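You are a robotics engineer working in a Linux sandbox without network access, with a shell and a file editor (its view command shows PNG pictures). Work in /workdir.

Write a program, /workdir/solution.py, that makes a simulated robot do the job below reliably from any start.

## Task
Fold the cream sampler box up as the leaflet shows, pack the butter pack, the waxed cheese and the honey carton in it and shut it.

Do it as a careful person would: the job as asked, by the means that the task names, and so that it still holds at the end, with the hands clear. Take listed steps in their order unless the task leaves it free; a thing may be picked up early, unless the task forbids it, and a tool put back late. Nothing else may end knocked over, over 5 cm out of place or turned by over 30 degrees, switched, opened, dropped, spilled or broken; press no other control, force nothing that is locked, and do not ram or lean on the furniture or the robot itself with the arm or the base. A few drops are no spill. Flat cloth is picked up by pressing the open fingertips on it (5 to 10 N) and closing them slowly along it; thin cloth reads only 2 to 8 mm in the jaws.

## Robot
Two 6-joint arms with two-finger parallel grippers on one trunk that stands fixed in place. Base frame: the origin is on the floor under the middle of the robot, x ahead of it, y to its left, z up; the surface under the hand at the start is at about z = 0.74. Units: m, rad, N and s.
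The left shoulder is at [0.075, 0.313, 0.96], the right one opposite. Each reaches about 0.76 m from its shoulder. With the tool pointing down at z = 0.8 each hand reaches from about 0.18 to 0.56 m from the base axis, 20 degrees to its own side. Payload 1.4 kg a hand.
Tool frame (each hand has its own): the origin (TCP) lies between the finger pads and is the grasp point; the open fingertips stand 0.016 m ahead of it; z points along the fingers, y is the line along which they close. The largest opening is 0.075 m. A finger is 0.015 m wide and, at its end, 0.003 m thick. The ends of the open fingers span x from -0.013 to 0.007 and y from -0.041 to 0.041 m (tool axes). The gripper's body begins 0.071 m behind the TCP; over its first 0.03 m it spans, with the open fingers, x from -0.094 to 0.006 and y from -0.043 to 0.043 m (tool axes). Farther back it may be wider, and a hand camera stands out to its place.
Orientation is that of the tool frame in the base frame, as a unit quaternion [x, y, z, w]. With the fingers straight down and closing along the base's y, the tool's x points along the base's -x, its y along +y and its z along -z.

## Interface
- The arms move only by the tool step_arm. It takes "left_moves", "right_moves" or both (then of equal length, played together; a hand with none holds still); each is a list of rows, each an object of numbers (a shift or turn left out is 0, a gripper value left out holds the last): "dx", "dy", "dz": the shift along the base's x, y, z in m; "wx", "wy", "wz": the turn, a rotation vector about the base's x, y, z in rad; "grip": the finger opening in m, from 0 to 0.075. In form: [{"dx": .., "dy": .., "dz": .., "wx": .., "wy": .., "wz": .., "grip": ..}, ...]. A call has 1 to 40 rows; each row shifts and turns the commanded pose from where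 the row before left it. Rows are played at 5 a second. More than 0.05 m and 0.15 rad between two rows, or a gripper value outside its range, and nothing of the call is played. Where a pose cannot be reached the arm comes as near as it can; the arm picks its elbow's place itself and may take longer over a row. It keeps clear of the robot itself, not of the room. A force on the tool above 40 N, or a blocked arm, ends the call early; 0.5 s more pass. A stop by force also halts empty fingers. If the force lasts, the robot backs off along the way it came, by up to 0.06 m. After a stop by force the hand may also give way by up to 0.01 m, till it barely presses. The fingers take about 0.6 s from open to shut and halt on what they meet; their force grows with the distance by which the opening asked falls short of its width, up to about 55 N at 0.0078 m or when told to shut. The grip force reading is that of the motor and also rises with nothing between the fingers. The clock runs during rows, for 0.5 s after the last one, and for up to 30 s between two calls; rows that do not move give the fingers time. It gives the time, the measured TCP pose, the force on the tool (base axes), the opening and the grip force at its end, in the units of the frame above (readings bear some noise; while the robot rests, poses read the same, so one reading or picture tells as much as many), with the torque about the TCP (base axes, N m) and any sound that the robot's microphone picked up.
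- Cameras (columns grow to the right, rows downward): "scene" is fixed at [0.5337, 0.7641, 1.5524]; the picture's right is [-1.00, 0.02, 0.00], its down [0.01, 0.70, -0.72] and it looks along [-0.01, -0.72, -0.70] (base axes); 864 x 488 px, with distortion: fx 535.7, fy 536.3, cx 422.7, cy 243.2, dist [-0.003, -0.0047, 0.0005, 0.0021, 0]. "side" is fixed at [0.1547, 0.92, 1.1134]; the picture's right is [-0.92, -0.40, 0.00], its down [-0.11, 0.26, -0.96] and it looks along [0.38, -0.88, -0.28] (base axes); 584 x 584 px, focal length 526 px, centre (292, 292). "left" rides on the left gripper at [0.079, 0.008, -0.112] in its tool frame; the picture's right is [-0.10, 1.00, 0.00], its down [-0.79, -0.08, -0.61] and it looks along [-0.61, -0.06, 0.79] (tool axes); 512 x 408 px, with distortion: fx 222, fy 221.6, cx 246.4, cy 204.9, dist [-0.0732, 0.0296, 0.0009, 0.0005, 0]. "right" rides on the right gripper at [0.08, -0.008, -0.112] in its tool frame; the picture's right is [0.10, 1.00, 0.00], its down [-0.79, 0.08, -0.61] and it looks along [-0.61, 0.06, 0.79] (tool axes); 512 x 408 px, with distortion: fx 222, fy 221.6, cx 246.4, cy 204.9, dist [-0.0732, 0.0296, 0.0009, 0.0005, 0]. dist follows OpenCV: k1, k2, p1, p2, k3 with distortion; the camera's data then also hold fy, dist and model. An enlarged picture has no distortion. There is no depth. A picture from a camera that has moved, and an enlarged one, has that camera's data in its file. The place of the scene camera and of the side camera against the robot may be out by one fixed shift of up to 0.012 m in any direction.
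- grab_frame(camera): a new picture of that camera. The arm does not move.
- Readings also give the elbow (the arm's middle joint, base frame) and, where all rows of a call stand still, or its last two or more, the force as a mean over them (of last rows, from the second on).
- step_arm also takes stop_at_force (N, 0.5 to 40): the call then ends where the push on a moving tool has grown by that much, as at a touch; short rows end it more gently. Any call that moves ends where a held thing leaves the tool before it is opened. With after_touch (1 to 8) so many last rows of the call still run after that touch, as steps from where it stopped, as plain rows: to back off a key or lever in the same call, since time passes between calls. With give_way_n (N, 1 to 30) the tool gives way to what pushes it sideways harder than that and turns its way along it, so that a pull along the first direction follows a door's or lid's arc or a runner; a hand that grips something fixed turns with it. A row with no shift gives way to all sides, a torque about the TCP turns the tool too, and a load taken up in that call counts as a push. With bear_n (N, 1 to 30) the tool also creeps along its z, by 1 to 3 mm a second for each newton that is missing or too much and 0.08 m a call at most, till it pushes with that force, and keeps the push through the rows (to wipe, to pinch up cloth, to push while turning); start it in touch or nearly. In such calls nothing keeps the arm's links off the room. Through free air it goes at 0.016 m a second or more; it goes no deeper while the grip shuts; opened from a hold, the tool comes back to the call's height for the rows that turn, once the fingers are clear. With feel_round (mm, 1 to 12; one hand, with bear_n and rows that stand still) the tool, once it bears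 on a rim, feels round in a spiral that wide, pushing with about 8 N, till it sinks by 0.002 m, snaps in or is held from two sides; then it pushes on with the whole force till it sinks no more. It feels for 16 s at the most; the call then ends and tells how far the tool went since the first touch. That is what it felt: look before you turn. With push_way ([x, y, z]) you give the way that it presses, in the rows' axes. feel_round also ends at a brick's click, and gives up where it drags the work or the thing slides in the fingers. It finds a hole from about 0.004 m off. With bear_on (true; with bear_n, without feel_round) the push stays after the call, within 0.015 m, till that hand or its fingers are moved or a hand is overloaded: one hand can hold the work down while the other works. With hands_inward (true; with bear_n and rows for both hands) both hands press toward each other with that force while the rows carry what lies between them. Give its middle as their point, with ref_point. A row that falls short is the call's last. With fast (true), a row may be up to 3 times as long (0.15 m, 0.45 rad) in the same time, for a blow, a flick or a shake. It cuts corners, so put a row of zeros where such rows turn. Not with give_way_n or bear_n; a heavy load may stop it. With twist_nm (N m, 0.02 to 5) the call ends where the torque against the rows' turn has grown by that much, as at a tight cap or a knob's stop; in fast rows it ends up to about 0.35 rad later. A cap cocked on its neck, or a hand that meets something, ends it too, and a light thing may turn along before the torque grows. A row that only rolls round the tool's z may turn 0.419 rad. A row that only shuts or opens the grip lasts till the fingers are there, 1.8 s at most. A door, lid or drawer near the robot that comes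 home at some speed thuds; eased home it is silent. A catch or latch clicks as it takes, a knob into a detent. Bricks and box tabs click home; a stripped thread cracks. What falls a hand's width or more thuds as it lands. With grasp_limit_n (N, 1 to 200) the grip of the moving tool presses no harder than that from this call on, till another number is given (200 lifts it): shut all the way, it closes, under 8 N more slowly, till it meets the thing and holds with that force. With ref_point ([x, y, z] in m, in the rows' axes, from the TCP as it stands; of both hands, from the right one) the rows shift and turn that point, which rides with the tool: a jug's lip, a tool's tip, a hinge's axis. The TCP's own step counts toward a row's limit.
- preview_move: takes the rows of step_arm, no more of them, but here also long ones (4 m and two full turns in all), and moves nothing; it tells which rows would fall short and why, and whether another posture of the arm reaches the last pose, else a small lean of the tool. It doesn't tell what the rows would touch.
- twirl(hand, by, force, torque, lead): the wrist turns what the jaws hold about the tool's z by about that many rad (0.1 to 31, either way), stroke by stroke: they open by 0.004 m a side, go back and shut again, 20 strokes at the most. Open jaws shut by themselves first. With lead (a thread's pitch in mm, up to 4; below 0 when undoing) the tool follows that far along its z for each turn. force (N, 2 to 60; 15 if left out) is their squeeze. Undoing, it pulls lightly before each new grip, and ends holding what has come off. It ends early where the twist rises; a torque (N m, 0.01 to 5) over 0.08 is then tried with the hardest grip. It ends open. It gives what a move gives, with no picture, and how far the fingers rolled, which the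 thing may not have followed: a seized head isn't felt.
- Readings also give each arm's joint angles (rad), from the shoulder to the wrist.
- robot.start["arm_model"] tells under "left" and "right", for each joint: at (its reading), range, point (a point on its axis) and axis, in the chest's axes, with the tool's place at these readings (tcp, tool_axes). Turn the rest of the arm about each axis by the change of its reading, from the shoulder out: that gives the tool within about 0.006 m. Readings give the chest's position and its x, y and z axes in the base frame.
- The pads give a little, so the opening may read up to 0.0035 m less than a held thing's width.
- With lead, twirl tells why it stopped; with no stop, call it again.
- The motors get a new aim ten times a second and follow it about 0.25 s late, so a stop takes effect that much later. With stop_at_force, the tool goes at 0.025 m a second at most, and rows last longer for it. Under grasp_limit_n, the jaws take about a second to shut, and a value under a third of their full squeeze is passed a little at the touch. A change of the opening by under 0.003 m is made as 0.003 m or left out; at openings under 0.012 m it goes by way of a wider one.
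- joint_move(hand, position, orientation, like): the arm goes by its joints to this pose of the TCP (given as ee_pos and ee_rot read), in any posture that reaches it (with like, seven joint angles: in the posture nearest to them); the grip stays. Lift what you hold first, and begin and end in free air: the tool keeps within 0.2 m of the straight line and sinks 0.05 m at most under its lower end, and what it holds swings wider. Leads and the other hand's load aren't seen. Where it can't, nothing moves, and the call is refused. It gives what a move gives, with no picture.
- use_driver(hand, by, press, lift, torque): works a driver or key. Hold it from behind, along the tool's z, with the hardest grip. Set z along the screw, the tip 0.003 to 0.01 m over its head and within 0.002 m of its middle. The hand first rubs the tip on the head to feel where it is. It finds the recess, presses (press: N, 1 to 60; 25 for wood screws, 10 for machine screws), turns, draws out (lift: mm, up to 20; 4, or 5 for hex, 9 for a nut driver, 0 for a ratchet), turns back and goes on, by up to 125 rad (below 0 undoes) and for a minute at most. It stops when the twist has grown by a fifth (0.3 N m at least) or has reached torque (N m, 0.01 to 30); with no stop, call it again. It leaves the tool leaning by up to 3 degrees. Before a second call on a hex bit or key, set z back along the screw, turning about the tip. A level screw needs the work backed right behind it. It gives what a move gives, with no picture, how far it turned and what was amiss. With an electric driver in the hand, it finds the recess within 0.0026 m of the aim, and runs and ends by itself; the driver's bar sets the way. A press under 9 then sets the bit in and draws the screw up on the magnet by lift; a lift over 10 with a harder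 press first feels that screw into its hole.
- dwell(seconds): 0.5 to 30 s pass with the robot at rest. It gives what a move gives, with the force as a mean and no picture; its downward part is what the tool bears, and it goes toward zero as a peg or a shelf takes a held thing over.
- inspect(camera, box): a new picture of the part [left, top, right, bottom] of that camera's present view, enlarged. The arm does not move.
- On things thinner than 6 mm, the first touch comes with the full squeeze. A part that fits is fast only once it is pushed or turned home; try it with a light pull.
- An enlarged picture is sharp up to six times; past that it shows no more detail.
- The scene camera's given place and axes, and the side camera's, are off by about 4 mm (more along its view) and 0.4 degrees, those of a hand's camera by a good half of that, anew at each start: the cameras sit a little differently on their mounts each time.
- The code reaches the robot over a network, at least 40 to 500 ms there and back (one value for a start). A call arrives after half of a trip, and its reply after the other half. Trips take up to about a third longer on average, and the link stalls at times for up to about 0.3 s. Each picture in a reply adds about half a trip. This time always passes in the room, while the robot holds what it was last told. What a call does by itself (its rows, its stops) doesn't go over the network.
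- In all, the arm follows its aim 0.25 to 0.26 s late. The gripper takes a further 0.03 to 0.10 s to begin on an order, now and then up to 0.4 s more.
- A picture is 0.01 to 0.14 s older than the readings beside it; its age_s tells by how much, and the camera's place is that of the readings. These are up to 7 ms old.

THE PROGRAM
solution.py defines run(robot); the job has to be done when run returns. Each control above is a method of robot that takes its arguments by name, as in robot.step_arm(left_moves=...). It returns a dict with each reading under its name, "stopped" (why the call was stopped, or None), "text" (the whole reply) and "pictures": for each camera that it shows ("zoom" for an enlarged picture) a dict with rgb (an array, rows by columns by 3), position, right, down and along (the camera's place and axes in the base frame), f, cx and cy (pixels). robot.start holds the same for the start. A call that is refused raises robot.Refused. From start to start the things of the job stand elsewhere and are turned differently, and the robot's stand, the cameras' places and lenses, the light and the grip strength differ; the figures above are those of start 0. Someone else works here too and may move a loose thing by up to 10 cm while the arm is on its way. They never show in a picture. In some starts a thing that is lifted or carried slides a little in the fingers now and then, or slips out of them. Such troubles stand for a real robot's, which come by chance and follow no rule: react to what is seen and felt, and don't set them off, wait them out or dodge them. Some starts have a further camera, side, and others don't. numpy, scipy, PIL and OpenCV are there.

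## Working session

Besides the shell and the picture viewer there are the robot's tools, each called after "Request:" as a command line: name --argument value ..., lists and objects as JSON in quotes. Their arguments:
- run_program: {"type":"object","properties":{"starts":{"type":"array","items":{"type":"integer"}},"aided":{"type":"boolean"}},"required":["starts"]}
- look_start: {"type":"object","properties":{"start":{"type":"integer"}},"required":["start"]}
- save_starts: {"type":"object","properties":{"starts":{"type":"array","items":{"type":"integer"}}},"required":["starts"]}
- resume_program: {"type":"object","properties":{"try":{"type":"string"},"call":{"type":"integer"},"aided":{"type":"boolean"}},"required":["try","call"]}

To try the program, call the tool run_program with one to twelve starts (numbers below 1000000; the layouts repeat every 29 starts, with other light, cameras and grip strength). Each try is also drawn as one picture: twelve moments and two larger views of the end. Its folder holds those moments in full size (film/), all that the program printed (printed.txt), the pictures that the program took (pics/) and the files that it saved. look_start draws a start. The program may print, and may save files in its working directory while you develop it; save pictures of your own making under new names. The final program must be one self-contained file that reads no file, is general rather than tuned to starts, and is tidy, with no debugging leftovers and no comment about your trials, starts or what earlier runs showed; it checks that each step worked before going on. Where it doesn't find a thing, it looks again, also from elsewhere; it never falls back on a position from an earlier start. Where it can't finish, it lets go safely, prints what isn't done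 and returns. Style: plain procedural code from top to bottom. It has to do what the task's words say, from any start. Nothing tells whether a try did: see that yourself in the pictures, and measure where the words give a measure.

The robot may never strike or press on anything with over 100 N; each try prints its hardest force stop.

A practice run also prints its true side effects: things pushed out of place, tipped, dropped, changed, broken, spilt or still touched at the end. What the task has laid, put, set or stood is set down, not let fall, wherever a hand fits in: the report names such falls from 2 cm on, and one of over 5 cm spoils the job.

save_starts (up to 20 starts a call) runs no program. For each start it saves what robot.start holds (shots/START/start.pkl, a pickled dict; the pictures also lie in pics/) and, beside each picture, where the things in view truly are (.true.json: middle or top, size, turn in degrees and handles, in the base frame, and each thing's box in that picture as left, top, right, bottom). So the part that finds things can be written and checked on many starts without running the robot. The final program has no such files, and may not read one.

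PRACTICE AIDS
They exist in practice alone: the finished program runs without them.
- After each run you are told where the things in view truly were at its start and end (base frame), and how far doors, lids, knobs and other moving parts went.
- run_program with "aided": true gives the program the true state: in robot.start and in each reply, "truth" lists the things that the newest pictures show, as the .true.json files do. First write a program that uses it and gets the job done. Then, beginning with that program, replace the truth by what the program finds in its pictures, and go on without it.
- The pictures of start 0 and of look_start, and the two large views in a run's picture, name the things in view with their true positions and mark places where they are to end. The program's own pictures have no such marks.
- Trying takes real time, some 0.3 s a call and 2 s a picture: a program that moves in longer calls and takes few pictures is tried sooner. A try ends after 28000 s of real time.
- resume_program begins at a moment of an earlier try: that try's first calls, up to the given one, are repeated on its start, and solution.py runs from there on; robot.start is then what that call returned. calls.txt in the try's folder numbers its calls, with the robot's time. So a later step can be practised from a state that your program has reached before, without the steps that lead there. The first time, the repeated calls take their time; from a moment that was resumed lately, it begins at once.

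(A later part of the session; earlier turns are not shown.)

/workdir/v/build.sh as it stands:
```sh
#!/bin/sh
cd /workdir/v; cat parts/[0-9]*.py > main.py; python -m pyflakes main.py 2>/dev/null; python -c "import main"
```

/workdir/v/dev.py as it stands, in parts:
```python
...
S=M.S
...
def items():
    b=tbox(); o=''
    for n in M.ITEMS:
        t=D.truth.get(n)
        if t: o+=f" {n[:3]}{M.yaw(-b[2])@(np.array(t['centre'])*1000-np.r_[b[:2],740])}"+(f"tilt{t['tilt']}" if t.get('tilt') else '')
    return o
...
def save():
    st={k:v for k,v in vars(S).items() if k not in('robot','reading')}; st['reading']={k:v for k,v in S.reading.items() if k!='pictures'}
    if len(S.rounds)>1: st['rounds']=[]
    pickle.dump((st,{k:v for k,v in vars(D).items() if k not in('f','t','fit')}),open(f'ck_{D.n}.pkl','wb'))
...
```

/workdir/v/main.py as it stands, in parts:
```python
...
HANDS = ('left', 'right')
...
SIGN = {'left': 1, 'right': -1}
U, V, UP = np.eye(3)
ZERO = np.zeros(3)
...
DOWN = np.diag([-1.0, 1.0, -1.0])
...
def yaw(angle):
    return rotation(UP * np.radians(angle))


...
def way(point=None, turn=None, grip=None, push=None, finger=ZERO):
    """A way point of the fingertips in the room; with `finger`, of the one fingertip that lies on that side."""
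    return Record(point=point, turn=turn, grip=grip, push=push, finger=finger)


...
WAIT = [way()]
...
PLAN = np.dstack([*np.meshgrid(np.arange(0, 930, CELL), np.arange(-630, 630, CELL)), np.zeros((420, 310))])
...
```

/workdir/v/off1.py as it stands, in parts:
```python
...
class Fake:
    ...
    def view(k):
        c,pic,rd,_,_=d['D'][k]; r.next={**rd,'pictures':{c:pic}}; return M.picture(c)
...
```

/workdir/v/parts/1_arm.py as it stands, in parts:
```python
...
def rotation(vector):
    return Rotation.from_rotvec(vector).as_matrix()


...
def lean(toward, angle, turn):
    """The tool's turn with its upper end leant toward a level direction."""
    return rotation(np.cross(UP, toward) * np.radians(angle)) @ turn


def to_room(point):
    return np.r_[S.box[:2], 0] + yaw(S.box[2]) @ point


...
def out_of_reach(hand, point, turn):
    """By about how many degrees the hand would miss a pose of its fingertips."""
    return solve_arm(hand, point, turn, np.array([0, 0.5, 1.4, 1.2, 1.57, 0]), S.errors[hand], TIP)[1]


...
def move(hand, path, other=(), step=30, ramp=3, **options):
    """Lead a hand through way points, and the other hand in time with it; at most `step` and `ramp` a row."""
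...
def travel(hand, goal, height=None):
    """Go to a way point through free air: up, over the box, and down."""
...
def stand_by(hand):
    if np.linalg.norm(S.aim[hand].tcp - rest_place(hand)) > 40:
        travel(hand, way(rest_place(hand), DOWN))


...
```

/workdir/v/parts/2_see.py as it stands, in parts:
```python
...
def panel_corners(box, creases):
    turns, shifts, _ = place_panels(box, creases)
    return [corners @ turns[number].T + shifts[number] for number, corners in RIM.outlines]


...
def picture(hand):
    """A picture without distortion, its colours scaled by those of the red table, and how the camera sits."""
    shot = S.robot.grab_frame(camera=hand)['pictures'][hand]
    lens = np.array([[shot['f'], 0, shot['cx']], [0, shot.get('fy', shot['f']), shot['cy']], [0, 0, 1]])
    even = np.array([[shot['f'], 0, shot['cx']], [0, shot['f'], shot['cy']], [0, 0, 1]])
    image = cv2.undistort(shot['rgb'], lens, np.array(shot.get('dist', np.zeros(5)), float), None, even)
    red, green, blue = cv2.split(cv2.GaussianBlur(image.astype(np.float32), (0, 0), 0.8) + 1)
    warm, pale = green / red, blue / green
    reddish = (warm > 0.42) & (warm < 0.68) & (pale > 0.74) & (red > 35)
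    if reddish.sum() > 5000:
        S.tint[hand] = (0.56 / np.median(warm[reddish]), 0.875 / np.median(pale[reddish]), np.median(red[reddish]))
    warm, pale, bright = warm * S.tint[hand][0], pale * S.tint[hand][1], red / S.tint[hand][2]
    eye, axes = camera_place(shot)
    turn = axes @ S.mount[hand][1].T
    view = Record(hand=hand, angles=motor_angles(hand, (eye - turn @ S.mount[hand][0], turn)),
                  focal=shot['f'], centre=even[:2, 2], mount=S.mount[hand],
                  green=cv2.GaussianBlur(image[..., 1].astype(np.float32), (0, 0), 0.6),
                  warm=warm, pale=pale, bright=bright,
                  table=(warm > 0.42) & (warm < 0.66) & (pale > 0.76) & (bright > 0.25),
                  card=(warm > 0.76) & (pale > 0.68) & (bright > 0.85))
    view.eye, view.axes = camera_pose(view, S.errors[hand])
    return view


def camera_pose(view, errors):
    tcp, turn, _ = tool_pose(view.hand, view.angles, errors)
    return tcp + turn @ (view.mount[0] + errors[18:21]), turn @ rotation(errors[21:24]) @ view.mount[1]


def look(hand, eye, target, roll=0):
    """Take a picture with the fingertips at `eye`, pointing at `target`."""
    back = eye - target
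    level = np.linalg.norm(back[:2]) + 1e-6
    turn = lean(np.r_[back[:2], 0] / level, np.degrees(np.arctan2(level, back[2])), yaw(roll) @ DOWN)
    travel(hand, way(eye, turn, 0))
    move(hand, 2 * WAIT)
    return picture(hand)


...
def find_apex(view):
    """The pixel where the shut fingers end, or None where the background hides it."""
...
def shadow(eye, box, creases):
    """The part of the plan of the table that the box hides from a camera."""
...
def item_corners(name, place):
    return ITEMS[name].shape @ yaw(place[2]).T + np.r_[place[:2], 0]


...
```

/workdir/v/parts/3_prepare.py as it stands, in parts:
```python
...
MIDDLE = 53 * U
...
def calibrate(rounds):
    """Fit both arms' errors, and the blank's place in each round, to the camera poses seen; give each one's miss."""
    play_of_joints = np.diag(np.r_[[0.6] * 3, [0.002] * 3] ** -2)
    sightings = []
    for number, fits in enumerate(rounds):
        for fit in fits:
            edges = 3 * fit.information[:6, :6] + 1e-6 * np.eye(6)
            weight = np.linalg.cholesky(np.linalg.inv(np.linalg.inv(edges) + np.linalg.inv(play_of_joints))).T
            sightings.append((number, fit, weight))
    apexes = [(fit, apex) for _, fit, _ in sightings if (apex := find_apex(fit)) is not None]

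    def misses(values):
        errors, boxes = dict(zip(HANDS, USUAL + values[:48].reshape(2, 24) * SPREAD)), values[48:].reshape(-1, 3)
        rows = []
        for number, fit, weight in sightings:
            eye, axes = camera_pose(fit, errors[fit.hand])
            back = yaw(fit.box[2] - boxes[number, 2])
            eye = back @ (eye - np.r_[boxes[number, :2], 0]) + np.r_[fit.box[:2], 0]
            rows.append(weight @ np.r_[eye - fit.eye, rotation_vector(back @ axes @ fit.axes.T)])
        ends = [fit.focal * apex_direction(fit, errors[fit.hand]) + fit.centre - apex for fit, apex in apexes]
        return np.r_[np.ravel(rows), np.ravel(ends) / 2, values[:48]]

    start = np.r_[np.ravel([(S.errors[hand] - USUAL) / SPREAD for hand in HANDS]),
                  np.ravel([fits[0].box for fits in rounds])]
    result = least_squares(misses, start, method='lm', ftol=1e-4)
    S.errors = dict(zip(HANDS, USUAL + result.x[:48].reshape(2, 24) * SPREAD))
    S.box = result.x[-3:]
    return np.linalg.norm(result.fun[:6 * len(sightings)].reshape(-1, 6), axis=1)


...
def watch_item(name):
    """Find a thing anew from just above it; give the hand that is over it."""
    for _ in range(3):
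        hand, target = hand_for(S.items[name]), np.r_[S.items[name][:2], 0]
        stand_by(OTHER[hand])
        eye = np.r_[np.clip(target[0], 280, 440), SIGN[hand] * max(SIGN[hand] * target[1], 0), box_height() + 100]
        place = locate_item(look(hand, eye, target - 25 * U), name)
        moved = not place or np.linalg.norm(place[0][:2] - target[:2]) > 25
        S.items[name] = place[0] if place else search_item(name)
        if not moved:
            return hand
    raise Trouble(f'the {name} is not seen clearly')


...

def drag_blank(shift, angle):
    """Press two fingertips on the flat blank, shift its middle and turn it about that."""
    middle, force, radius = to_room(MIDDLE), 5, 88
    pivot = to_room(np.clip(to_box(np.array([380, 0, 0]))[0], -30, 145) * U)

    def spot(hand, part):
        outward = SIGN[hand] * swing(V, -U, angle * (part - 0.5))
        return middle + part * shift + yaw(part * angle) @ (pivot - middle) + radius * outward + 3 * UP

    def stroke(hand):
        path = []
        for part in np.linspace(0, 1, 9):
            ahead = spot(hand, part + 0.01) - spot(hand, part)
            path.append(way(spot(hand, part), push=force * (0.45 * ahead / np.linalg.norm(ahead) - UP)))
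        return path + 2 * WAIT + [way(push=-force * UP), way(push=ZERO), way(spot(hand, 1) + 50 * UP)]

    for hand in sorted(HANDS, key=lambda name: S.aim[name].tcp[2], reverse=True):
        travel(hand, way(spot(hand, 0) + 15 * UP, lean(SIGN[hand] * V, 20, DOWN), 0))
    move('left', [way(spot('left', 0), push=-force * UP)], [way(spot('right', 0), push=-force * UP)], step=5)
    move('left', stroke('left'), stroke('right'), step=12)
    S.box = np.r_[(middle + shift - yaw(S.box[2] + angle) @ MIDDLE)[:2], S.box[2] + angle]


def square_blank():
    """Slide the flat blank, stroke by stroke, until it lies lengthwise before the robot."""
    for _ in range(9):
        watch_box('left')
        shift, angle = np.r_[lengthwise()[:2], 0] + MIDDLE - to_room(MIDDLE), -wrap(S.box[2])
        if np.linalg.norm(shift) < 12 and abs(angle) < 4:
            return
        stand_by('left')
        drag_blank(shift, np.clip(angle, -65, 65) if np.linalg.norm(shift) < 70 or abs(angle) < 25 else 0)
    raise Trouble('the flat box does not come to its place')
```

```bash
cd /workdir; python v/sh.py - t drag_blank park pick_up put_down | cut -c1-200; python v/sh.py - p
```

```text
# 069_start0
46 pick_up:805 L[84. 298.3 67.5] e[0.6 -2.7 -2.5] F[1.9 0.9 0.4] w74.5 box [0. 0.] 0
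47 pick_up:806 L[85.4 297.4 12.6] e[-0.8 -1.8 -2.6] F[-1.4 0.1 -0.1] w74.5 box [0. 0.] 0
48 pick_up:808 L[85. 297.4 11.2] e[-0.4 -1.8 -1.2] F[0.3 0.8 0.6] w53.9 box [0. 0.] 0
49 park:844 L[70.9 352.6 16.8] e[0.7 0.3 3.2] F[-1.8 -1.4 0.] w53.9 box [0. 0.] 0
50 park:845 L[72.7 353.3 11.] e[-1.1 -0.4 -1.] F[-0.4 -0.2 0.7] w53.7 box [0. 0.] 0
51 put_down:820 L[70.6 352.3 73.2] e[1. 0.5 6.8] F[7. 1.2 -0.9] w69.8 box [0. 0.] 0
56 pick_up:805 R[100.1 -374.4 67.9] e[-2.7 -1.2 -2.9] F[2.4 0.2 1.1] w74.5 box [0. 0.] 0
57 pick_up:806 R[99.4 -375. 12.9] e[-2. -0.6 -2.9] F[-0.3 -1.2 0.7] w74.5 box [0. 0.] 0
58 pick_up:808 R[97.7 -374.9 10.7] e[-0.4 -0.7 -0.7] F[0.5 -0. 0.6] w53.9 box [0. 0.] 0
59 park:844 R[63.3 -429. 15.2] e[4. -1.1 4.8] F[-4.8 1.5 -0.9] w53.9 box [0. 0.] 0
60 park:845 R[67.6 -429.2 11.5] e[-0.2 -0.9 -1.5] F[-5.9 1.3 1.6] w53.9 box [0. 0.] 0
61 put_down:820 R[66.2 -428.6 73.6] e[1.2 -1.6 6.4] F[-0.3 -0.1 -0.8] w69.8 box [0. 0.] 0
66 pick_up:805 L[139.9 174.9 67.4] e[-2. -0.2 -2.4] F[0.8 -1.2 0.9] w75.0 box [0. 0.] 0
67 pick_up:806 L[140.8 174.3 13.8] e[-3. 0.4 -3.8] F[-0.3 -0.4 0.7] w75.0 box [0. 0.] 0
68 pick_up:808 L[139.8 174.8 10.6] e[-2. -0.1 -0.6] F[-0. -0.6 0.9] w45.9 box [0. 0.] 0
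69 park:844 L[-47.3 352.7 49.6] e[1.9 0.8 2.4] F[2.1 0.4 -1.3] w45.9 box [0. 0.] 0
70 park:845 L[-45. 352.7 9.1] e[-0.4 0.8 0.9] F[-0.4 -0.4 -0.3] w45.9 box [0. 0.] 0
71 put_down:820 L[-47.6 352.3 77.1] e[2.2 1.2 2.9] F[0.5 0.4 -0.7] w61.9 box [0. 0.] 0
76 drag_blank:898 L[1.4 89.3 20.5] e[-1.7 -1.3 -2.5] F[0.4 -0.6 1.5] w0.0 box [0.1 0.5] 0
77 drag_blank:898 R[4. -88.4 22.2] e[-4.8 0.4 -4.2] F[0.2 -0.5 1.4] w0.0 box [0.1 0.5] 0
78 drag_blank:899 L[-0.8 91.6 4.2] e[0.5 -3.6 -1.2] F[-2.8 0.6 6.6] w0.0 R[-2.5 -94.4 1.1] e[1.7 6.4 1.9] F[-1.9 -1.1 6.] w0.0 box [0.1 0.5] 0
79 drag_blank:900 L[-52.9 29.7 49.5] e[2.5 -1.8 3.5] F[-1.9 1.1 -0.5] w0.0 R[-54. -149.7 50.1] e[2.3 1.7 2.9] F[-2.3 -0.8 -0.5] w0.0 box [-34.1 -38.3] -1
85 drag_blank:898 L[34.9 86. 21.7] e[-2.8 2. -3.7] F[0.2 0. 2.1] w0.0 box [-1.6 2.4] -1
86 drag_blank:898 R[35.2 -88.4 19.4] e[-3. 0.4 -1.4] F[1.1 0.8 2.] w0.0 box [-1.6 2.4] -1
87 drag_blank:899 L[31. 89.8 4.4] e[1.1 -1.8 -1.4] F[-0.8 0.5 7.7] w0.0 R[30.3 -92.7 1.9] e[1.9 4.7 1.1] F[0.1 -1.1 4.6] w0.0 box [-1.6 2.4] -1
88 drag_blank:900 L[12.5 69.7 49.4] e[1.5 -1.1 3.6] F[1.3 -0.8 -1.7] w0.0 R[11.8 -108.8 51.4] e[2.8 1.4 1.6] F[-0.5 -0.9 -1.7] w0.0 box [-12.6 -9.7] -1
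```

View /workdir/w/a.png

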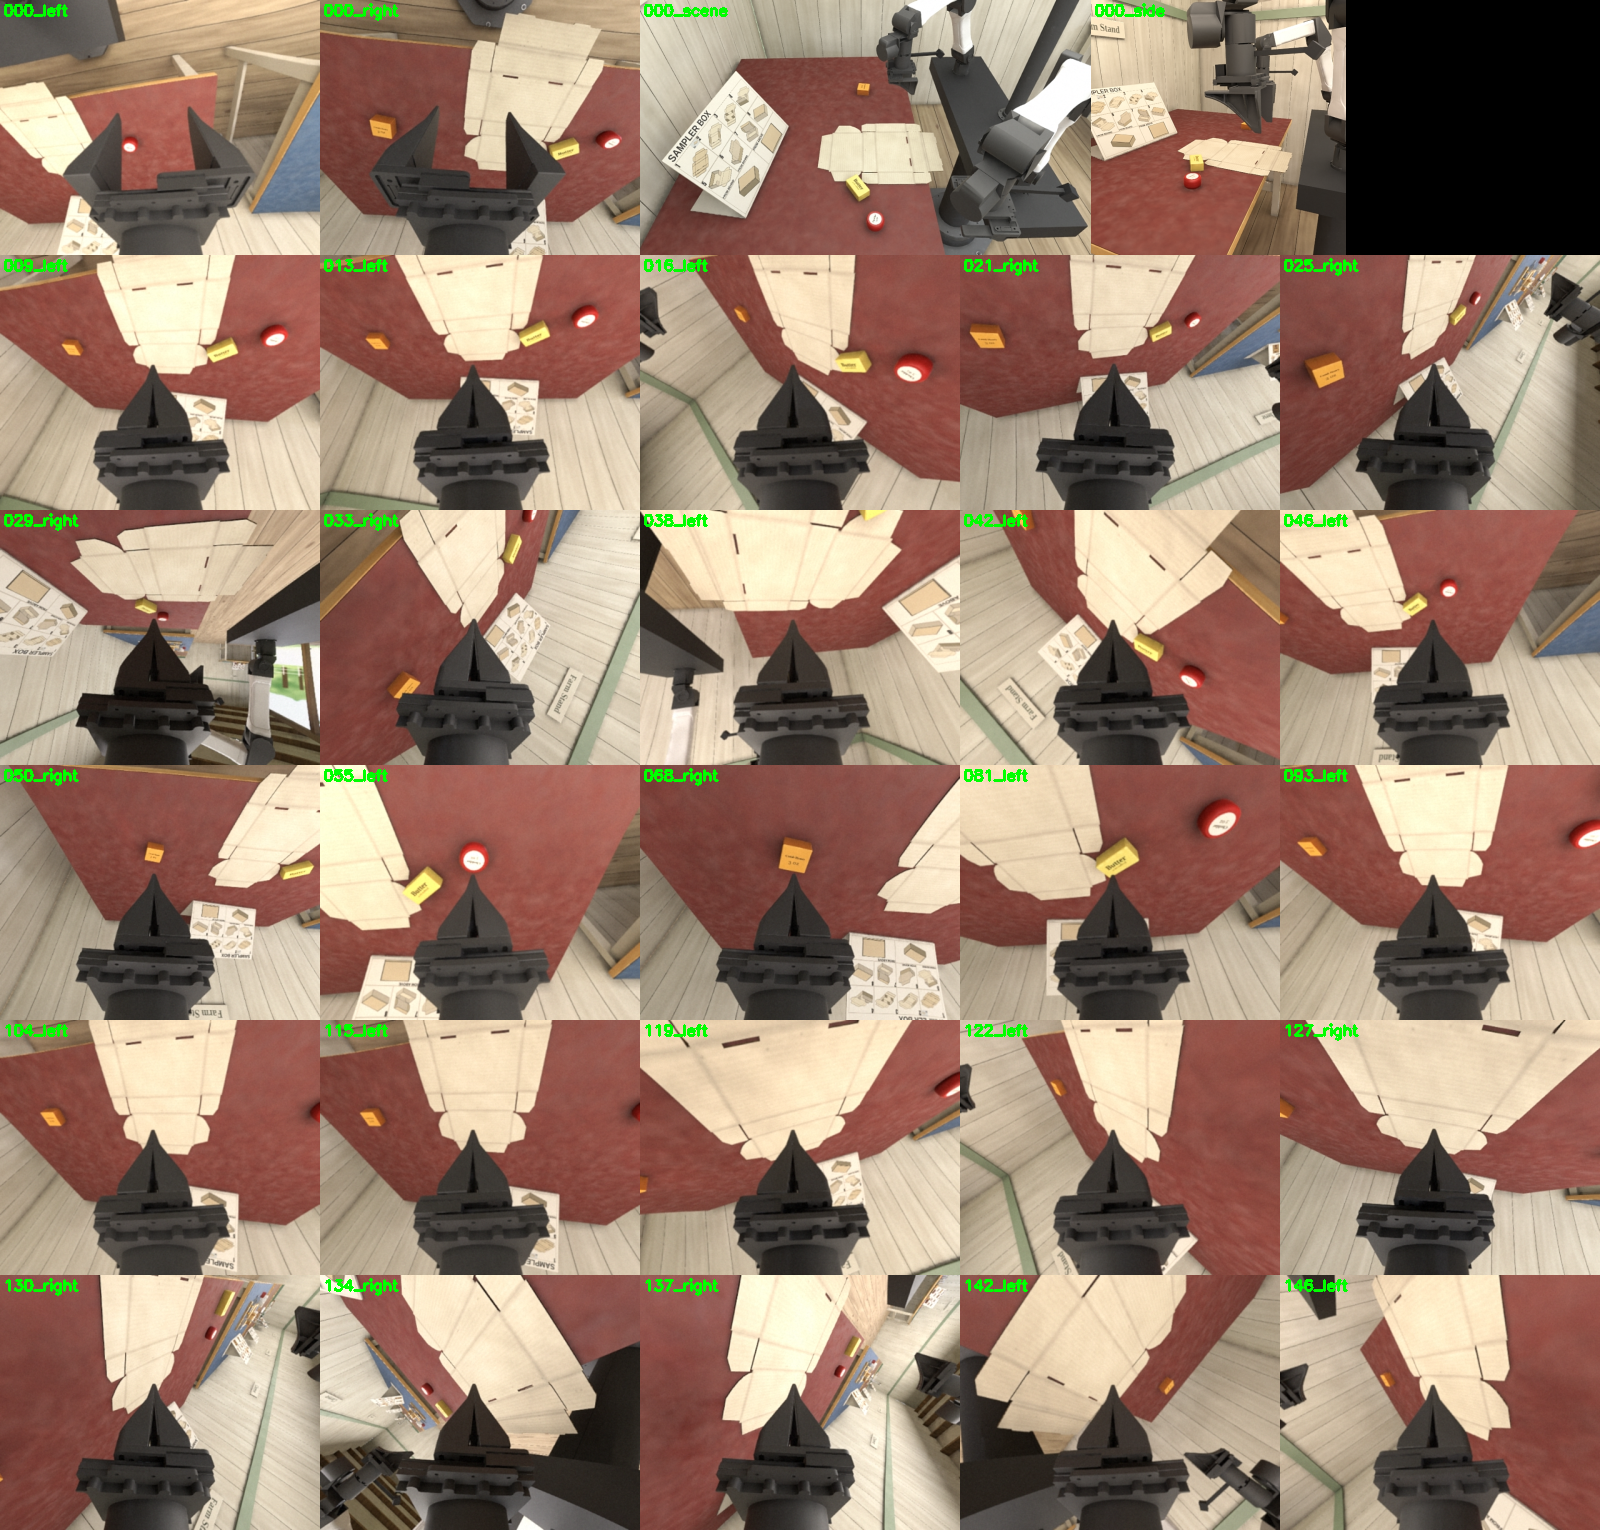

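```bash
cd /workdir/v; python - <<'E'
p='parts/2_see.py'; s=open(p).read()
s=s.replace('''    """Take a picture with the fingertips at `eye`, pointing at `target`."""''','''    """Take a picture with the fingertips at `eye` and `target` well in view."""''')
s=s.replace("    travel(hand, way(eye, turn, 0))","    travel(hand, way(eye, turn @ rotation(V * np.radians(9)), 0))")
s=s.replace("    view.eye, view.axes = camera_pose(view, S.errors[hand])\n","    view.eye, view.axes = camera_pose(view, S.errors[hand])\n    view.apex = find_apex(view)\n")
open(p,'w').write(s)
p='parts/3_prepare.py'; s=open(p).read()
s=s.replace("    apexes = [(fit, apex) for _, fit, _ in sightings if (apex := find_apex(fit)) is not None]\n","")
s=s.replace("fit.centre - apex for fit, apex in apexes]","fit.centre - fit.apex\n                for _, fit, _ in sightings if fit.apex is not None]")
s=s.replace("0.45 * ahead","0.75 * ahead").replace("look(hand, eye, target - 25 * U)","look(hand, eye, target)")
s=s.replace("return path + 2 * WAIT + [way(push=-force * UP), way(push=ZERO), way(spot(hand, 1) + 50 * UP)]","return path + 2 * WAIT")
s=s.replace('''stroke('right'), step=12)
''','''stroke('right'), step=12)
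    move('left', [way(push=-force * UP), way(push=ZERO), way(spot('left', 1) + 50 * UP)],
         [way(push=-force * UP), way(push=ZERO), way(spot('right', 1) + 50 * UP)])
''')
open(p,'w').write(s)
p='dev.py'; s=open(p).read()
s=s.replace("if len(S.rounds)>1: st['rounds']=[]","st['rounds']=[[M.Record(**{k:v for k,v in vars(f).items() if k not in('green','warm','pale','bright','table','card')}) for f in r] for r in S.rounds]")
open(p,'w').write(s)
E
./build.sh
```

```text
(no output)
```

Request:
run_program --starts '[1,8]' --aided true

```text
start 1: the program ran to its end; ended at 438 s after 206 calls; force stops 0; side effects: none; picture: runs/070_start1/film.png
truly, at the start (base frame, m): cream sampler box middle [0.407, 0.057, 0.741], turned 109.0 degrees; butter pack middle [0.435, 0.307, 0.756], turned -62.0 degrees; cream sampler box inside top [0.406, 0.056, 0.743], turned 109.0 degrees; waxed cheese middle [0.262, 0.276, 0.756], turned 175.0 degrees; honey carton middle [0.245, -0.26, 0.756], turned -163.0 degrees; cream sampler box lid middle [0.238, -0.002, 0.741], turned to -0.0 degrees (shut 90.0, open 0.0); cream sampler box back wall middle [0.32, 0.026, 0.741], turned to -0.0 degrees (shut 90.0, open 0.0); cream sampler box left lid wing middle [0.274, -0.113, 0.741], turned to 0.0 degrees (shut 90.0, open 0.0); cream sampler box right side middle [0.365, 0.177, 0.741], turned to 0.0 degrees (shut 90.0, open 0.0); cream sampler box left back ear middle [0.363, -0.093, 0.741], turned to 0.0 degrees (shut 90.0, open 0.0); cream sampler box right back ear middle [0.279, 0.146, 0.741], turned to 0.0 degrees (shut 90.0, open 0.0); cream sampler box lid flap middle [0.16, -0.03, 0.741], turned to 0.0 degrees (shut 90.0, open 0.0); cream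 sampler box right lid wing middle [0.197, 0.106, 0.741], turned to 0.0 degrees (shut 90.0, open 0.0); cream sampler box right front ear middle [0.452, 0.207, 0.741], turned to -0.0 degrees (shut 90.0, open 0.0); cream sampler box left side middle [0.449, -0.063, 0.741], turned to 0.0 degrees (shut 90.0, open 0.0); cream sampler box front wall middle [0.494, 0.087, 0.741], turned to -0.0 degrees (shut 90.0, open 0.0)
truly, at the end (base frame, m): cream sampler box middle [0.313, 0.009, 0.741], turned -91.0 degrees; butter pack middle [0.432, 0.418, 0.756], turned 1.0 degrees; cream sampler box inside top [0.315, 0.009, 0.743], turned -91.0 degrees; waxed cheese middle [0.3, 0.418, 0.756], turned -180.0 degrees; honey carton middle [0.306, -0.365, 0.756], turned -178.0 degrees; cream sampler box left back ear middle [0.406, 0.135, 0.742], turned to 0.5 degrees (shut 90.0, open 0.0); cream sampler box left lid wing middle [0.497, 0.123, 0.742], turned to 0.4 degrees (shut 90.0, open 0.0); cream sampler box left side middle [0.315, 0.136, 0.742], turned to 0.2 degrees (shut 90.0, open 0.0); cream sampler box back wall middle [0.406, 0.008, 0.742], turned to 0.0 degrees (shut 90.0, open 0.0); cream sampler box lid middle [0.493, 0.007, 0.742], turned to -0.0 degrees (shut 90.0, open 0.0); cream sampler box left front ear middle [0.222, 0.137, 0.742], turned to 0.1 degrees (shut 90.0, open 0.0); cream sampler box lid flap middle [0.575, 0.006, 0.742], turned to 0.4 degrees (shut 90.0, open 0.0); cream sampler box front wall middle [0.221, 0.01, 0.742], turned to 0.0 degrees (shut 90.0, open 0.0); cream sampler box right lid wing middle [0.495, -0.109, 0.742], turned to 0.4 degrees (shut 90.0, open 0.0); cream sampler box right back ear middle [0.404, -0.119, 0.742], turned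 to 0.1 degrees (shut 90.0, open 0.0); cream sampler box wall top middle [0.192, 0.01, 0.742], turned to 0.0 degrees (shut 90.0, open 0.0)
truly, parts that move: cream sampler box lid turns from 90 (shut) to 0 (open) degrees: -0 at the start, -0 to 0.1 on the way, -0 at the end; cream sampler box back wall turns from 90 (shut) to 0 (open) degrees: -0 at the start, -0 to -0 on the way, 0 at the end; cream sampler box left lid wing turns from 90 (shut) to 0 (open) degrees: 0 at the start, 0 to 0.4 on the way, 0.4 at the end; cream sampler box right side turns from 90 (shut) to 0 (open) degrees: 0 at the start, 0 to 0.2 on the way, 0.2 at the end; cream sampler box left back ear turns from 90 (shut) to 0 (open) degrees: 0 at the start, 0 to 0.5 on the way, 0.5 at the end; cream sampler box right back ear turns from 90 (shut) to 0 (open) degrees: 0 at the start, 0 to 0.1 on the way, 0.1 at the end; cream sampler box lid flap turns from 90 (shut) to 0 (open) degrees: 0 at the start, 0 to 0.5 on the way, 0.4 at the end; cream sampler box right lid wing turns from 90 (shut) to 0 (open) degrees: 0 at the start, 0 to 0.4 on the way, 0.4 at the end

start 8: the program ran to its end; ended at 312 s after 160 calls; force stops 0; side effects: none; picture: runs/070_start8/film.png
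truly, at the start (base frame, m): cream sampler box middle [0.524, -0.144, 0.741], turned 155.0 degrees; butter pack middle [0.513, 0.126, 0.756], turned -111.0 degrees; cream sampler box inside top [0.524, -0.146, 0.743], turned 155.0 degrees; waxed cheese middle [0.416, 0.193, 0.756], turned 99.0 degrees; honey carton middle [0.545, -0.493, 0.756], turned -52.0 degrees; cream sampler box right lid wing middle [0.342, -0.26, 0.741], turned to 0.0 degrees (shut 90.0, open 0.0); cream sampler box right back ear middle [0.37, -0.173, 0.741], turned to 0.0 degrees (shut 90.0, open 0.0); cream sampler box lid middle [0.448, -0.306, 0.741], turned to -0.0 degrees (shut 90.0, open 0.0); cream sampler box lid flap middle [0.414, -0.381, 0.741], turned to 0.0 degrees (shut 90.0, open 0.0); cream sampler box back wall middle [0.485, -0.228, 0.741], turned to -0.0 degrees (shut 90.0, open 0.0); cream sampler box right front ear middle [0.448, -0.006, 0.741], turned to -0.0 degrees (shut 90.0, open 0.0); cream sampler box right side middle [0.409, -0.09, 0.741], turned to 0.0 degrees (shut 90.0, open 0.0); cream sampler box left lid wing middle [0.552, -0.358, 0.741], turned to 0.0 degrees (shut 90.0, open 0.0); cream sampler box left back ear middle [0.601, -0.281, 0.741], turned to 0.0 degrees (shut 90.0, open 0.0); cream sampler box front wall middle [0.563, -0.06, 0.741], turned to -0.0 degrees (shut 90.0, open 0.0); cream sampler box left side middle [0.64, -0.198, 0.741], turned to 0.0 degrees (shut 90.0, open 0.0)
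truly, at the end (base frame, m): cream sampler box middle [0.335, 0.003, 0.741], turned -90.0 degrees; butter pack middle [0.33, 0.345, 0.756], turned 179.0 degrees; cream sampler box inside top [0.337, 0.003, 0.743], turned -90.0 degrees; waxed cheese middle [0.42, 0.417, 0.756], turned 105.0 degrees; honey carton middle [0.545, -0.493, 0.756], turned -52.0 degrees; cream sampler box left back ear middle [0.428, 0.13, 0.742], turned to 0.2 degrees (shut 90.0, open 0.0); cream sampler box left side middle [0.336, 0.131, 0.742], turned to 0.2 degrees (shut 90.0, open 0.0); cream sampler box left lid wing middle [0.518, 0.118, 0.742], turned to 0.3 degrees (shut 90.0, open 0.0); cream sampler box back wall middle [0.428, 0.003, 0.742], turned to 0.0 degrees (shut 90.0, open 0.0); cream sampler box left front ear middle [0.244, 0.131, 0.742], turned to 0.2 degrees (shut 90.0, open 0.0); cream sampler box lid middle [0.515, 0.002, 0.742], turned to -0.0 degrees (shut 90.0, open 0.0); cream sampler box front wall middle [0.243, 0.004, 0.741], turned to -0.3 degrees (shut 90.0, open 0.0); cream sampler box lid flap middle [0.597, 0.002, 0.742], turned to 0.3 degrees (shut 90.0, open 0.0); cream sampler box wall top middle [0.214, 0.004, 0.741], turned to -0.1 degrees (shut 90.0, open 0.0); cream sampler box inner wall middle [0.186, 0.004, 0.741], turned to 0.1 degrees (shut 90.0, open 0.0); cream sampler box right back ear middle [0.426, -0.124, 0.742], turned to 0.1 degrees (shut 90.0, open 0.0)
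truly, parts that move: cream sampler box right lid wing turns from 90 (shut) to 0 (open) degrees: 0 at the start, 0 to 0.3 on the way, 0.3 at the end; cream sampler box right back ear turns from 90 (shut) to 0 (open) degrees: 0 at the start, 0 to 0.2 on the way, 0.1 at the end; cream sampler box lid turns from 90 (shut) to 0 (open) degrees: -0 at the start, -0 to 0.1 on the way, -0 at the end; cream sampler box lid flap turns from 90 (shut) to 0 (open) degrees: 0 at the start, 0 to 0.3 on the way, 0.3 at the end; cream sampler box back wall turns from 90 (shut) to 0 (open) degrees: -0 at the start, -0 to -0 on the way, 0 at the end; cream sampler box right front ear turns from 90 (shut) to 0 (open) degrees: -0 at the start, -0 to 0.1 on the way, 0 at the end; cream sampler box right side turns from 90 (shut) to 0 (open) degrees: 0 at the start, 0 to 0.3 on the way, 0.1 at the end; cream sampler box left lid wing turns from 90 (shut) to 0 (open) degrees: 0 at the start, 0 to 0.3 on the way, 0.3 at the end
```

```bash
cd /workdir; python v/sh.py;  python v/sh.py -_start1 t drag_blank | grep ' L.* R' | cut -c1-200 | head -12
```

```text
# 070_start1
  35 cal [1.5 1.4 1.5 0.8 1.4 1.1 1.5 2.5] gauge [-1.7 -5.7 -0.6]
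  near 144.0 far 630.0
  42 butter [432.1 301.1 117. ] err [-1.1 -0.2] -1
  42 waxed  [261.5 273.7  -5.2] err [1.2 3.3] 0
  42 honey  [ 238.8 -264.2   14. ] err [-4.5  1.5] -3
== 0 finding the box and the things ok n=42 t=68 cpu=2 [407.  57. 199.]  
  46 butter [435.3 298.6 116.4] err [ 2.1 -2.7] -2
  55 waxed  [262.7 270.9  -5.4] err [2.5 0.6] 0
  65 honey  [ 240.7 -261.9   15.1] err [-2.5  3.7] -2
== 1 making room ok n=71 t=130 cpu=0 [407.  57. 199.]  
  75 box l ok 1.00/233 [405.3  50.3 198.3] err [ 0.1 -1.  -0.1] 
  85 box l ok 0.99/248 [389.   48.7 226.7] err [ 0.8 -0.6 -0.7] 
  95 box l ok 0.98/253 [372.6  53.9 247.8] err [ 0.3  0.5 -0.6] 
  105 box l ok 1.00/275 [359.9  55.5 266.9] err [ 0.7  1.1 -0.5] 
  115 box l ok 1.00/262 [341.6  51.  284.4] err [0.3 0.7 0. ] 
  125 box l ok 1.00/234 [315.4  42.7 302.6] err [0.2 0.4 0.2] 
  135 box l ok 1.00/213 [286.6  31.9 323. ] err [-0.7  1.6 -0.4] 
  145 box l ok 1.00/209 [285.8  26.2 338.6] err [-0.4  0.8  0.2] 
  155 box l ok 1.00/207 [293.8  17.8 348.6] err [-0.5  1.4  0.2] 
  161 !! square_blank: the flat box does not come to its place
  170 box l ok 1.00/208 [314.5  14.2 354. ] err [-0.8 -0.1 -0.4] 
  180 box l ok 1.00/209 [311.    3.9 358.6] err [-0.2  0.6  0.2] 
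== 2 laying the box square ok n=180 t=385 cpu=3 [313.   9.  -1.]  
  206 cal [1.5 1.1 2.1 2.7 2.5 1.7 1.4 1.2 1.6 1.7 1.7 3.4 3.7 2.7 2.8 2.4] gauge [ 1.4 -4.5 -0.2]
== 3 measuring the box ok n=206 t=438 cpu=2 [313.   9.  -1.]  
# 070_start8
  35 cal [1.6 0.8 1.8 1.4 2.4 1.6 2.3 1.5] gauge [5.1 2.8 0.4]
  near 288.0 far 798.0
  42 butter [515.8 127.   69.1] err [-2.3 -1.8] 0
  42 waxed  [415.6 191.4  -0.1] err [-5.5 -4.5] 6
  42 honey  [ 551.9 -485.2   37.6] err [1.8 5. ] 0
== 0 finding the box and the things ok n=42 t=61 cpu=2 [ 524. -144.  245.]  
  46 waxed  [422.3 188.   -6. ] err [ 1.3 -7.8] 0
  55 butter [516.4 123.5  69.2] err [-1.7 -5.3] 0
== 1 making room ok n=61 t=102 cpu=0 [ 524. -144.  245.]  
  64 box l ok 1.00/331 [ 529.4 -145.7  245.4] err [ 0.3 -4.5 -0. ] 
  74 box l ok 0.98/238 [434.2  28.8 248.8] err [ 1.1 -5.   0.4] 
  84 box l ok 1.00/221 [378.1  47.  279.8] err [ 1.1 -5.9  0.5] 
  94 box l ok 1.00/215 [343.   32.7 310.2] err [ 0.9 -6.1 -0.2] 
  104 box l ok 1.00/196 [323.1  13.2 334.7] err [ 2.  -7.7  0.3] 
  114 box l ok 1.00/193 [323.7   9.5 348.5] err [ 2.6 -7.3  0.2] 
  124 box l ok 1.00/197 [347.2   6.6 354. ] err [ 2.1 -6.2 -0.4] 
  134 box l ok 1.00/196 [342.2  -0.4 360.1] err [ 2.2 -6.2 -0.3] 
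== 2 laying the box square ok n=134 t=265 cpu=2 [335.   3.   0.]  
  160 cal [3.  1.5 1.6 2.4 2.4 1.9 2.6 2.1 1.5 2.4 2.3 2.6 2.8 2.4 2.8 2.7] gauge [ 9.4  0.9 -0. ]
== 3 measuring the box ok n=160 t=312 cpu=1 [335.   3.   0.]  
79 drag_blank:900 L[-29. -61.1 0.1] e[0.6 5.5 2.9] F[-0.9 -0.7 7.1] w0.0 R[111.8 60. 2.5] e[-3.8 -4.4 0.5] F[0.7 0.9 5.6] w0.0 box [-0.3 -1.] 0
80 drag_blank:901 L[80.3 -64.4 0.7] e[-8.3 1.6 2.3] F[-2. 0.3 1.5] w0.0 R[13.6 112.1 2.7] e[15.3 -4.3 0.3] F[2.4 0.8 2.8] w0.0 box [16.5 -4.4] 29
81 drag_blank:902 L[74.5 -61.9 51.4] e[-2.5 -0.9 1.6] F[-1.5 1.6 -2.] w0.0 R[29.4 109.9 49.6] e[-0.6 -2.1 3.4] F[-0.3 -0.8 -2.] w0.0 box [16.5 -4.4] 29
89 drag_blank:900 L[-45.9 -20.3 0.7] e[1.1 3.9 2.3] F[-1.1 -0.2 3.4] w0.0 R[134.1 20.2 2.1] e[-6. -3.7 0.9] F[2.6 0.4 6.5] w0.0 box [0.1 -1.] 1
90 drag_blank:901 L[33.3 -87.8 0.7] e[-6.4 6.7 2.3] F[-1.3 0. 1.3] w0.0 R[56.4 99.4 2.9] e[13.8 -10. 0.1] F[2. -2. 2.3] w0.0 box [8.1 -15.4] 22
91 drag_blank:902 L[28.8 -80.6 51.1] e[-1.9 -0.5 1.9] F[0.1 -0.5 -1.7] w0.0 R[70.1 89.3 49.8] e[0. 0.2 3.2] F[-3.7 2.6 -1.2] w0.0 box [8.1 -15.4] 22
99 drag_blank:900 L[-42.9 13.1 0.6] e[3.4 2.6 2.4] F[-1.1 2.5 3.3] w0.0 R[140. -15.1 1.7] e[-6.4 -0.6 1.3] F[0.4 -0.2 6.3] w0.0 box [0.6 -0.1] 1
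100 drag_blank:901 L[3.8 -73.6 0.7] e[-3.6 7.9 2.3] F[-1.5 2.1 2.8] w0.0 R[93. 91.1 2.7] e[8.7 -13.2 0.3] F[1.9 -2. 1.9] w0.0 box [4.6 -12.5] 20
101 drag_blank:902 L[1.8 -67.5 51.] e[-1.6 1.7 2.] F[0.6 0.8 -1.5] w0.0 R[102.7 77.7 50.2] e[-0.9 0.2 2.8] F[0.7 0.2 -1.] w0.0 box [4.6 -12.5] 20
109 drag_blank:900 L[-27.8 41. 0.3] e[5.5 2.2 2.7] F[-1.9 -2.3 5.5] w0.0 R[136.1 -44.7 2.1] e[-5.1 1.5 0.9] F[0.3 -0.8 4.1] w0.0 box [1.2 -0.6] 0
110 drag_blank:901 L[-16. -53.4 0.9] e[0.3 9.4 2.1] F[-0.6 2.4 0.9] w0.0 R[122.1 75.1 2.7] e[5.2 -16.6 0.3] F[1.7 -2.1 2.3] w0.0 box [6.1 -18.4] 17
111 drag_blank:902 L[-14.7 -45.4 51.9] e[-1.1 1.4 1.1] F[0.5 3.1 -1.7] w0.0 R[128.6 58.3 50.5] e[-1.2 0.2 2.5] F[0.4 -1.8 -0.1] w0.0 box [6.1 -18.4] 17
```

```bash
cd /workdir/v; python - <<'E'
p='parts/3_prepare.py'; s=open(p).read()
a=s.index('def drag_blank'); b=s.index('def square_blank')
s=s[:a]+'''def drag_blank(shift, angle):
    """Press two fingertips on the flat blank, far apart and over the table, shift its middle and turn it about that."""
    middle, force = to_room(MIDDLE), 6
    card = cv2.morphologyEx(shadow(1e5 * UP, S.box, S.creases), cv2.MORPH_CLOSE, np.ones((3, 3)))
    spots = PLAN[cv2.erode(card, np.ones((11, 11))) > 0]

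    def carried(points, part):
        return middle + part * shift + (points - middle) @ yaw(part * angle).T + 3 * UP

    strokes = {}
    for hand in HANDS:
        cost = np.linalg.norm(carried(spots, 0.5) - carried(middle, 0.5) - SIGN[hand] * 165 * V, axis=1)
        for place in (carried(spots, 0), carried(spots, 1)):
            cost += 5 * np.maximum(0, max(S.near + 20, 260) - place[:, 0])
            cost += 2 * np.maximum(0, np.linalg.norm((place - S.arm[hand].points[0])[:, :2], axis=1) - 470)
        spot = spots[cost.argmin()]
        strokes[hand] = []
        for part in np.linspace(0, 1, 9):
            ahead = carried(spot, part + 0.01) - carried(spot, part)
            strokes[hand].append(way(carried(spot, part), push=force * (0.6 * ahead / np.linalg.norm(ahead) - UP)))
        travel(hand, way(carried(spot, 0) + 15 * UP, lean(SIGN[hand] * V, 10, DOWN), 0))
    move('left', *([way(strokes[hand][0].point, push=-force * UP)] for hand in HANDS), step=5)
    move('left', *(strokes[hand] + 2 * WAIT for hand in HANDS), step=14)
    move('left', *([way(push=-force * UP), way(push=ZERO), way(strokes[hand][-1].point + 50 * UP)] for hand in HANDS))
    S.box = np.r_[(middle + shift - yaw(S.box[2] + angle) @ MIDDLE)[:2], S.box[2] + angle]


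'''+s[b:]
s=s.replace("        stand_by('left')\n        drag_blank(shift, np.clip(angle, -65, 65)","        drag_blank(shift, np.clip(angle, -55, 55)").replace("for _ in range(9):","for _ in range(12):")
open(p,'w').write(s)
E
./build.sh; python - <<'E'
import pickle,numpy as np,cv2,main as M
S=M.S; ims=[]
for st in (1,8):
    vars(S).update(pickle.load(open(f'/workdir/runs/070_start{st}/ck_42.pkl','rb'))[0])
    im=cv2.cvtColor(S.free*120,cv2.COLOR_GRAY2BGR)
    for n in M.ITEMS: cv2.polylines(im,[cv2.convexHull(np.int32((M.item_corners(n,S.items[n])[:,:2]-M.PLAN_ORIGIN)/3))],True,(0,255,255))
    for c in M.panel_corners(S.box,S.creases): cv2.polylines(im,[np.int32((c[:,:2]-M.PLAN_ORIGIN)/3)],True,(255,255,255))
    ims.append(im[::-1])
    print([round(M.out_of_reach('right',np.array([x,-300,10]),M.DOWN),1) for x in range(500,640,20)])
cv2.imwrite('/workdir/w/a.png',np.hstack(ims))
E
```

```text
[np.float64(0.0), np.float64(0.0), np.float64(0.0), np.float64(3.5), np.float64(8.1), np.float64(12.7), np.float64(17.4)]
[np.float64(0.0), np.float64(0.0), np.float64(0.4), np.float64(5.1), np.float64(9.8), np.float64(14.4), np.float64(19.0)]
```

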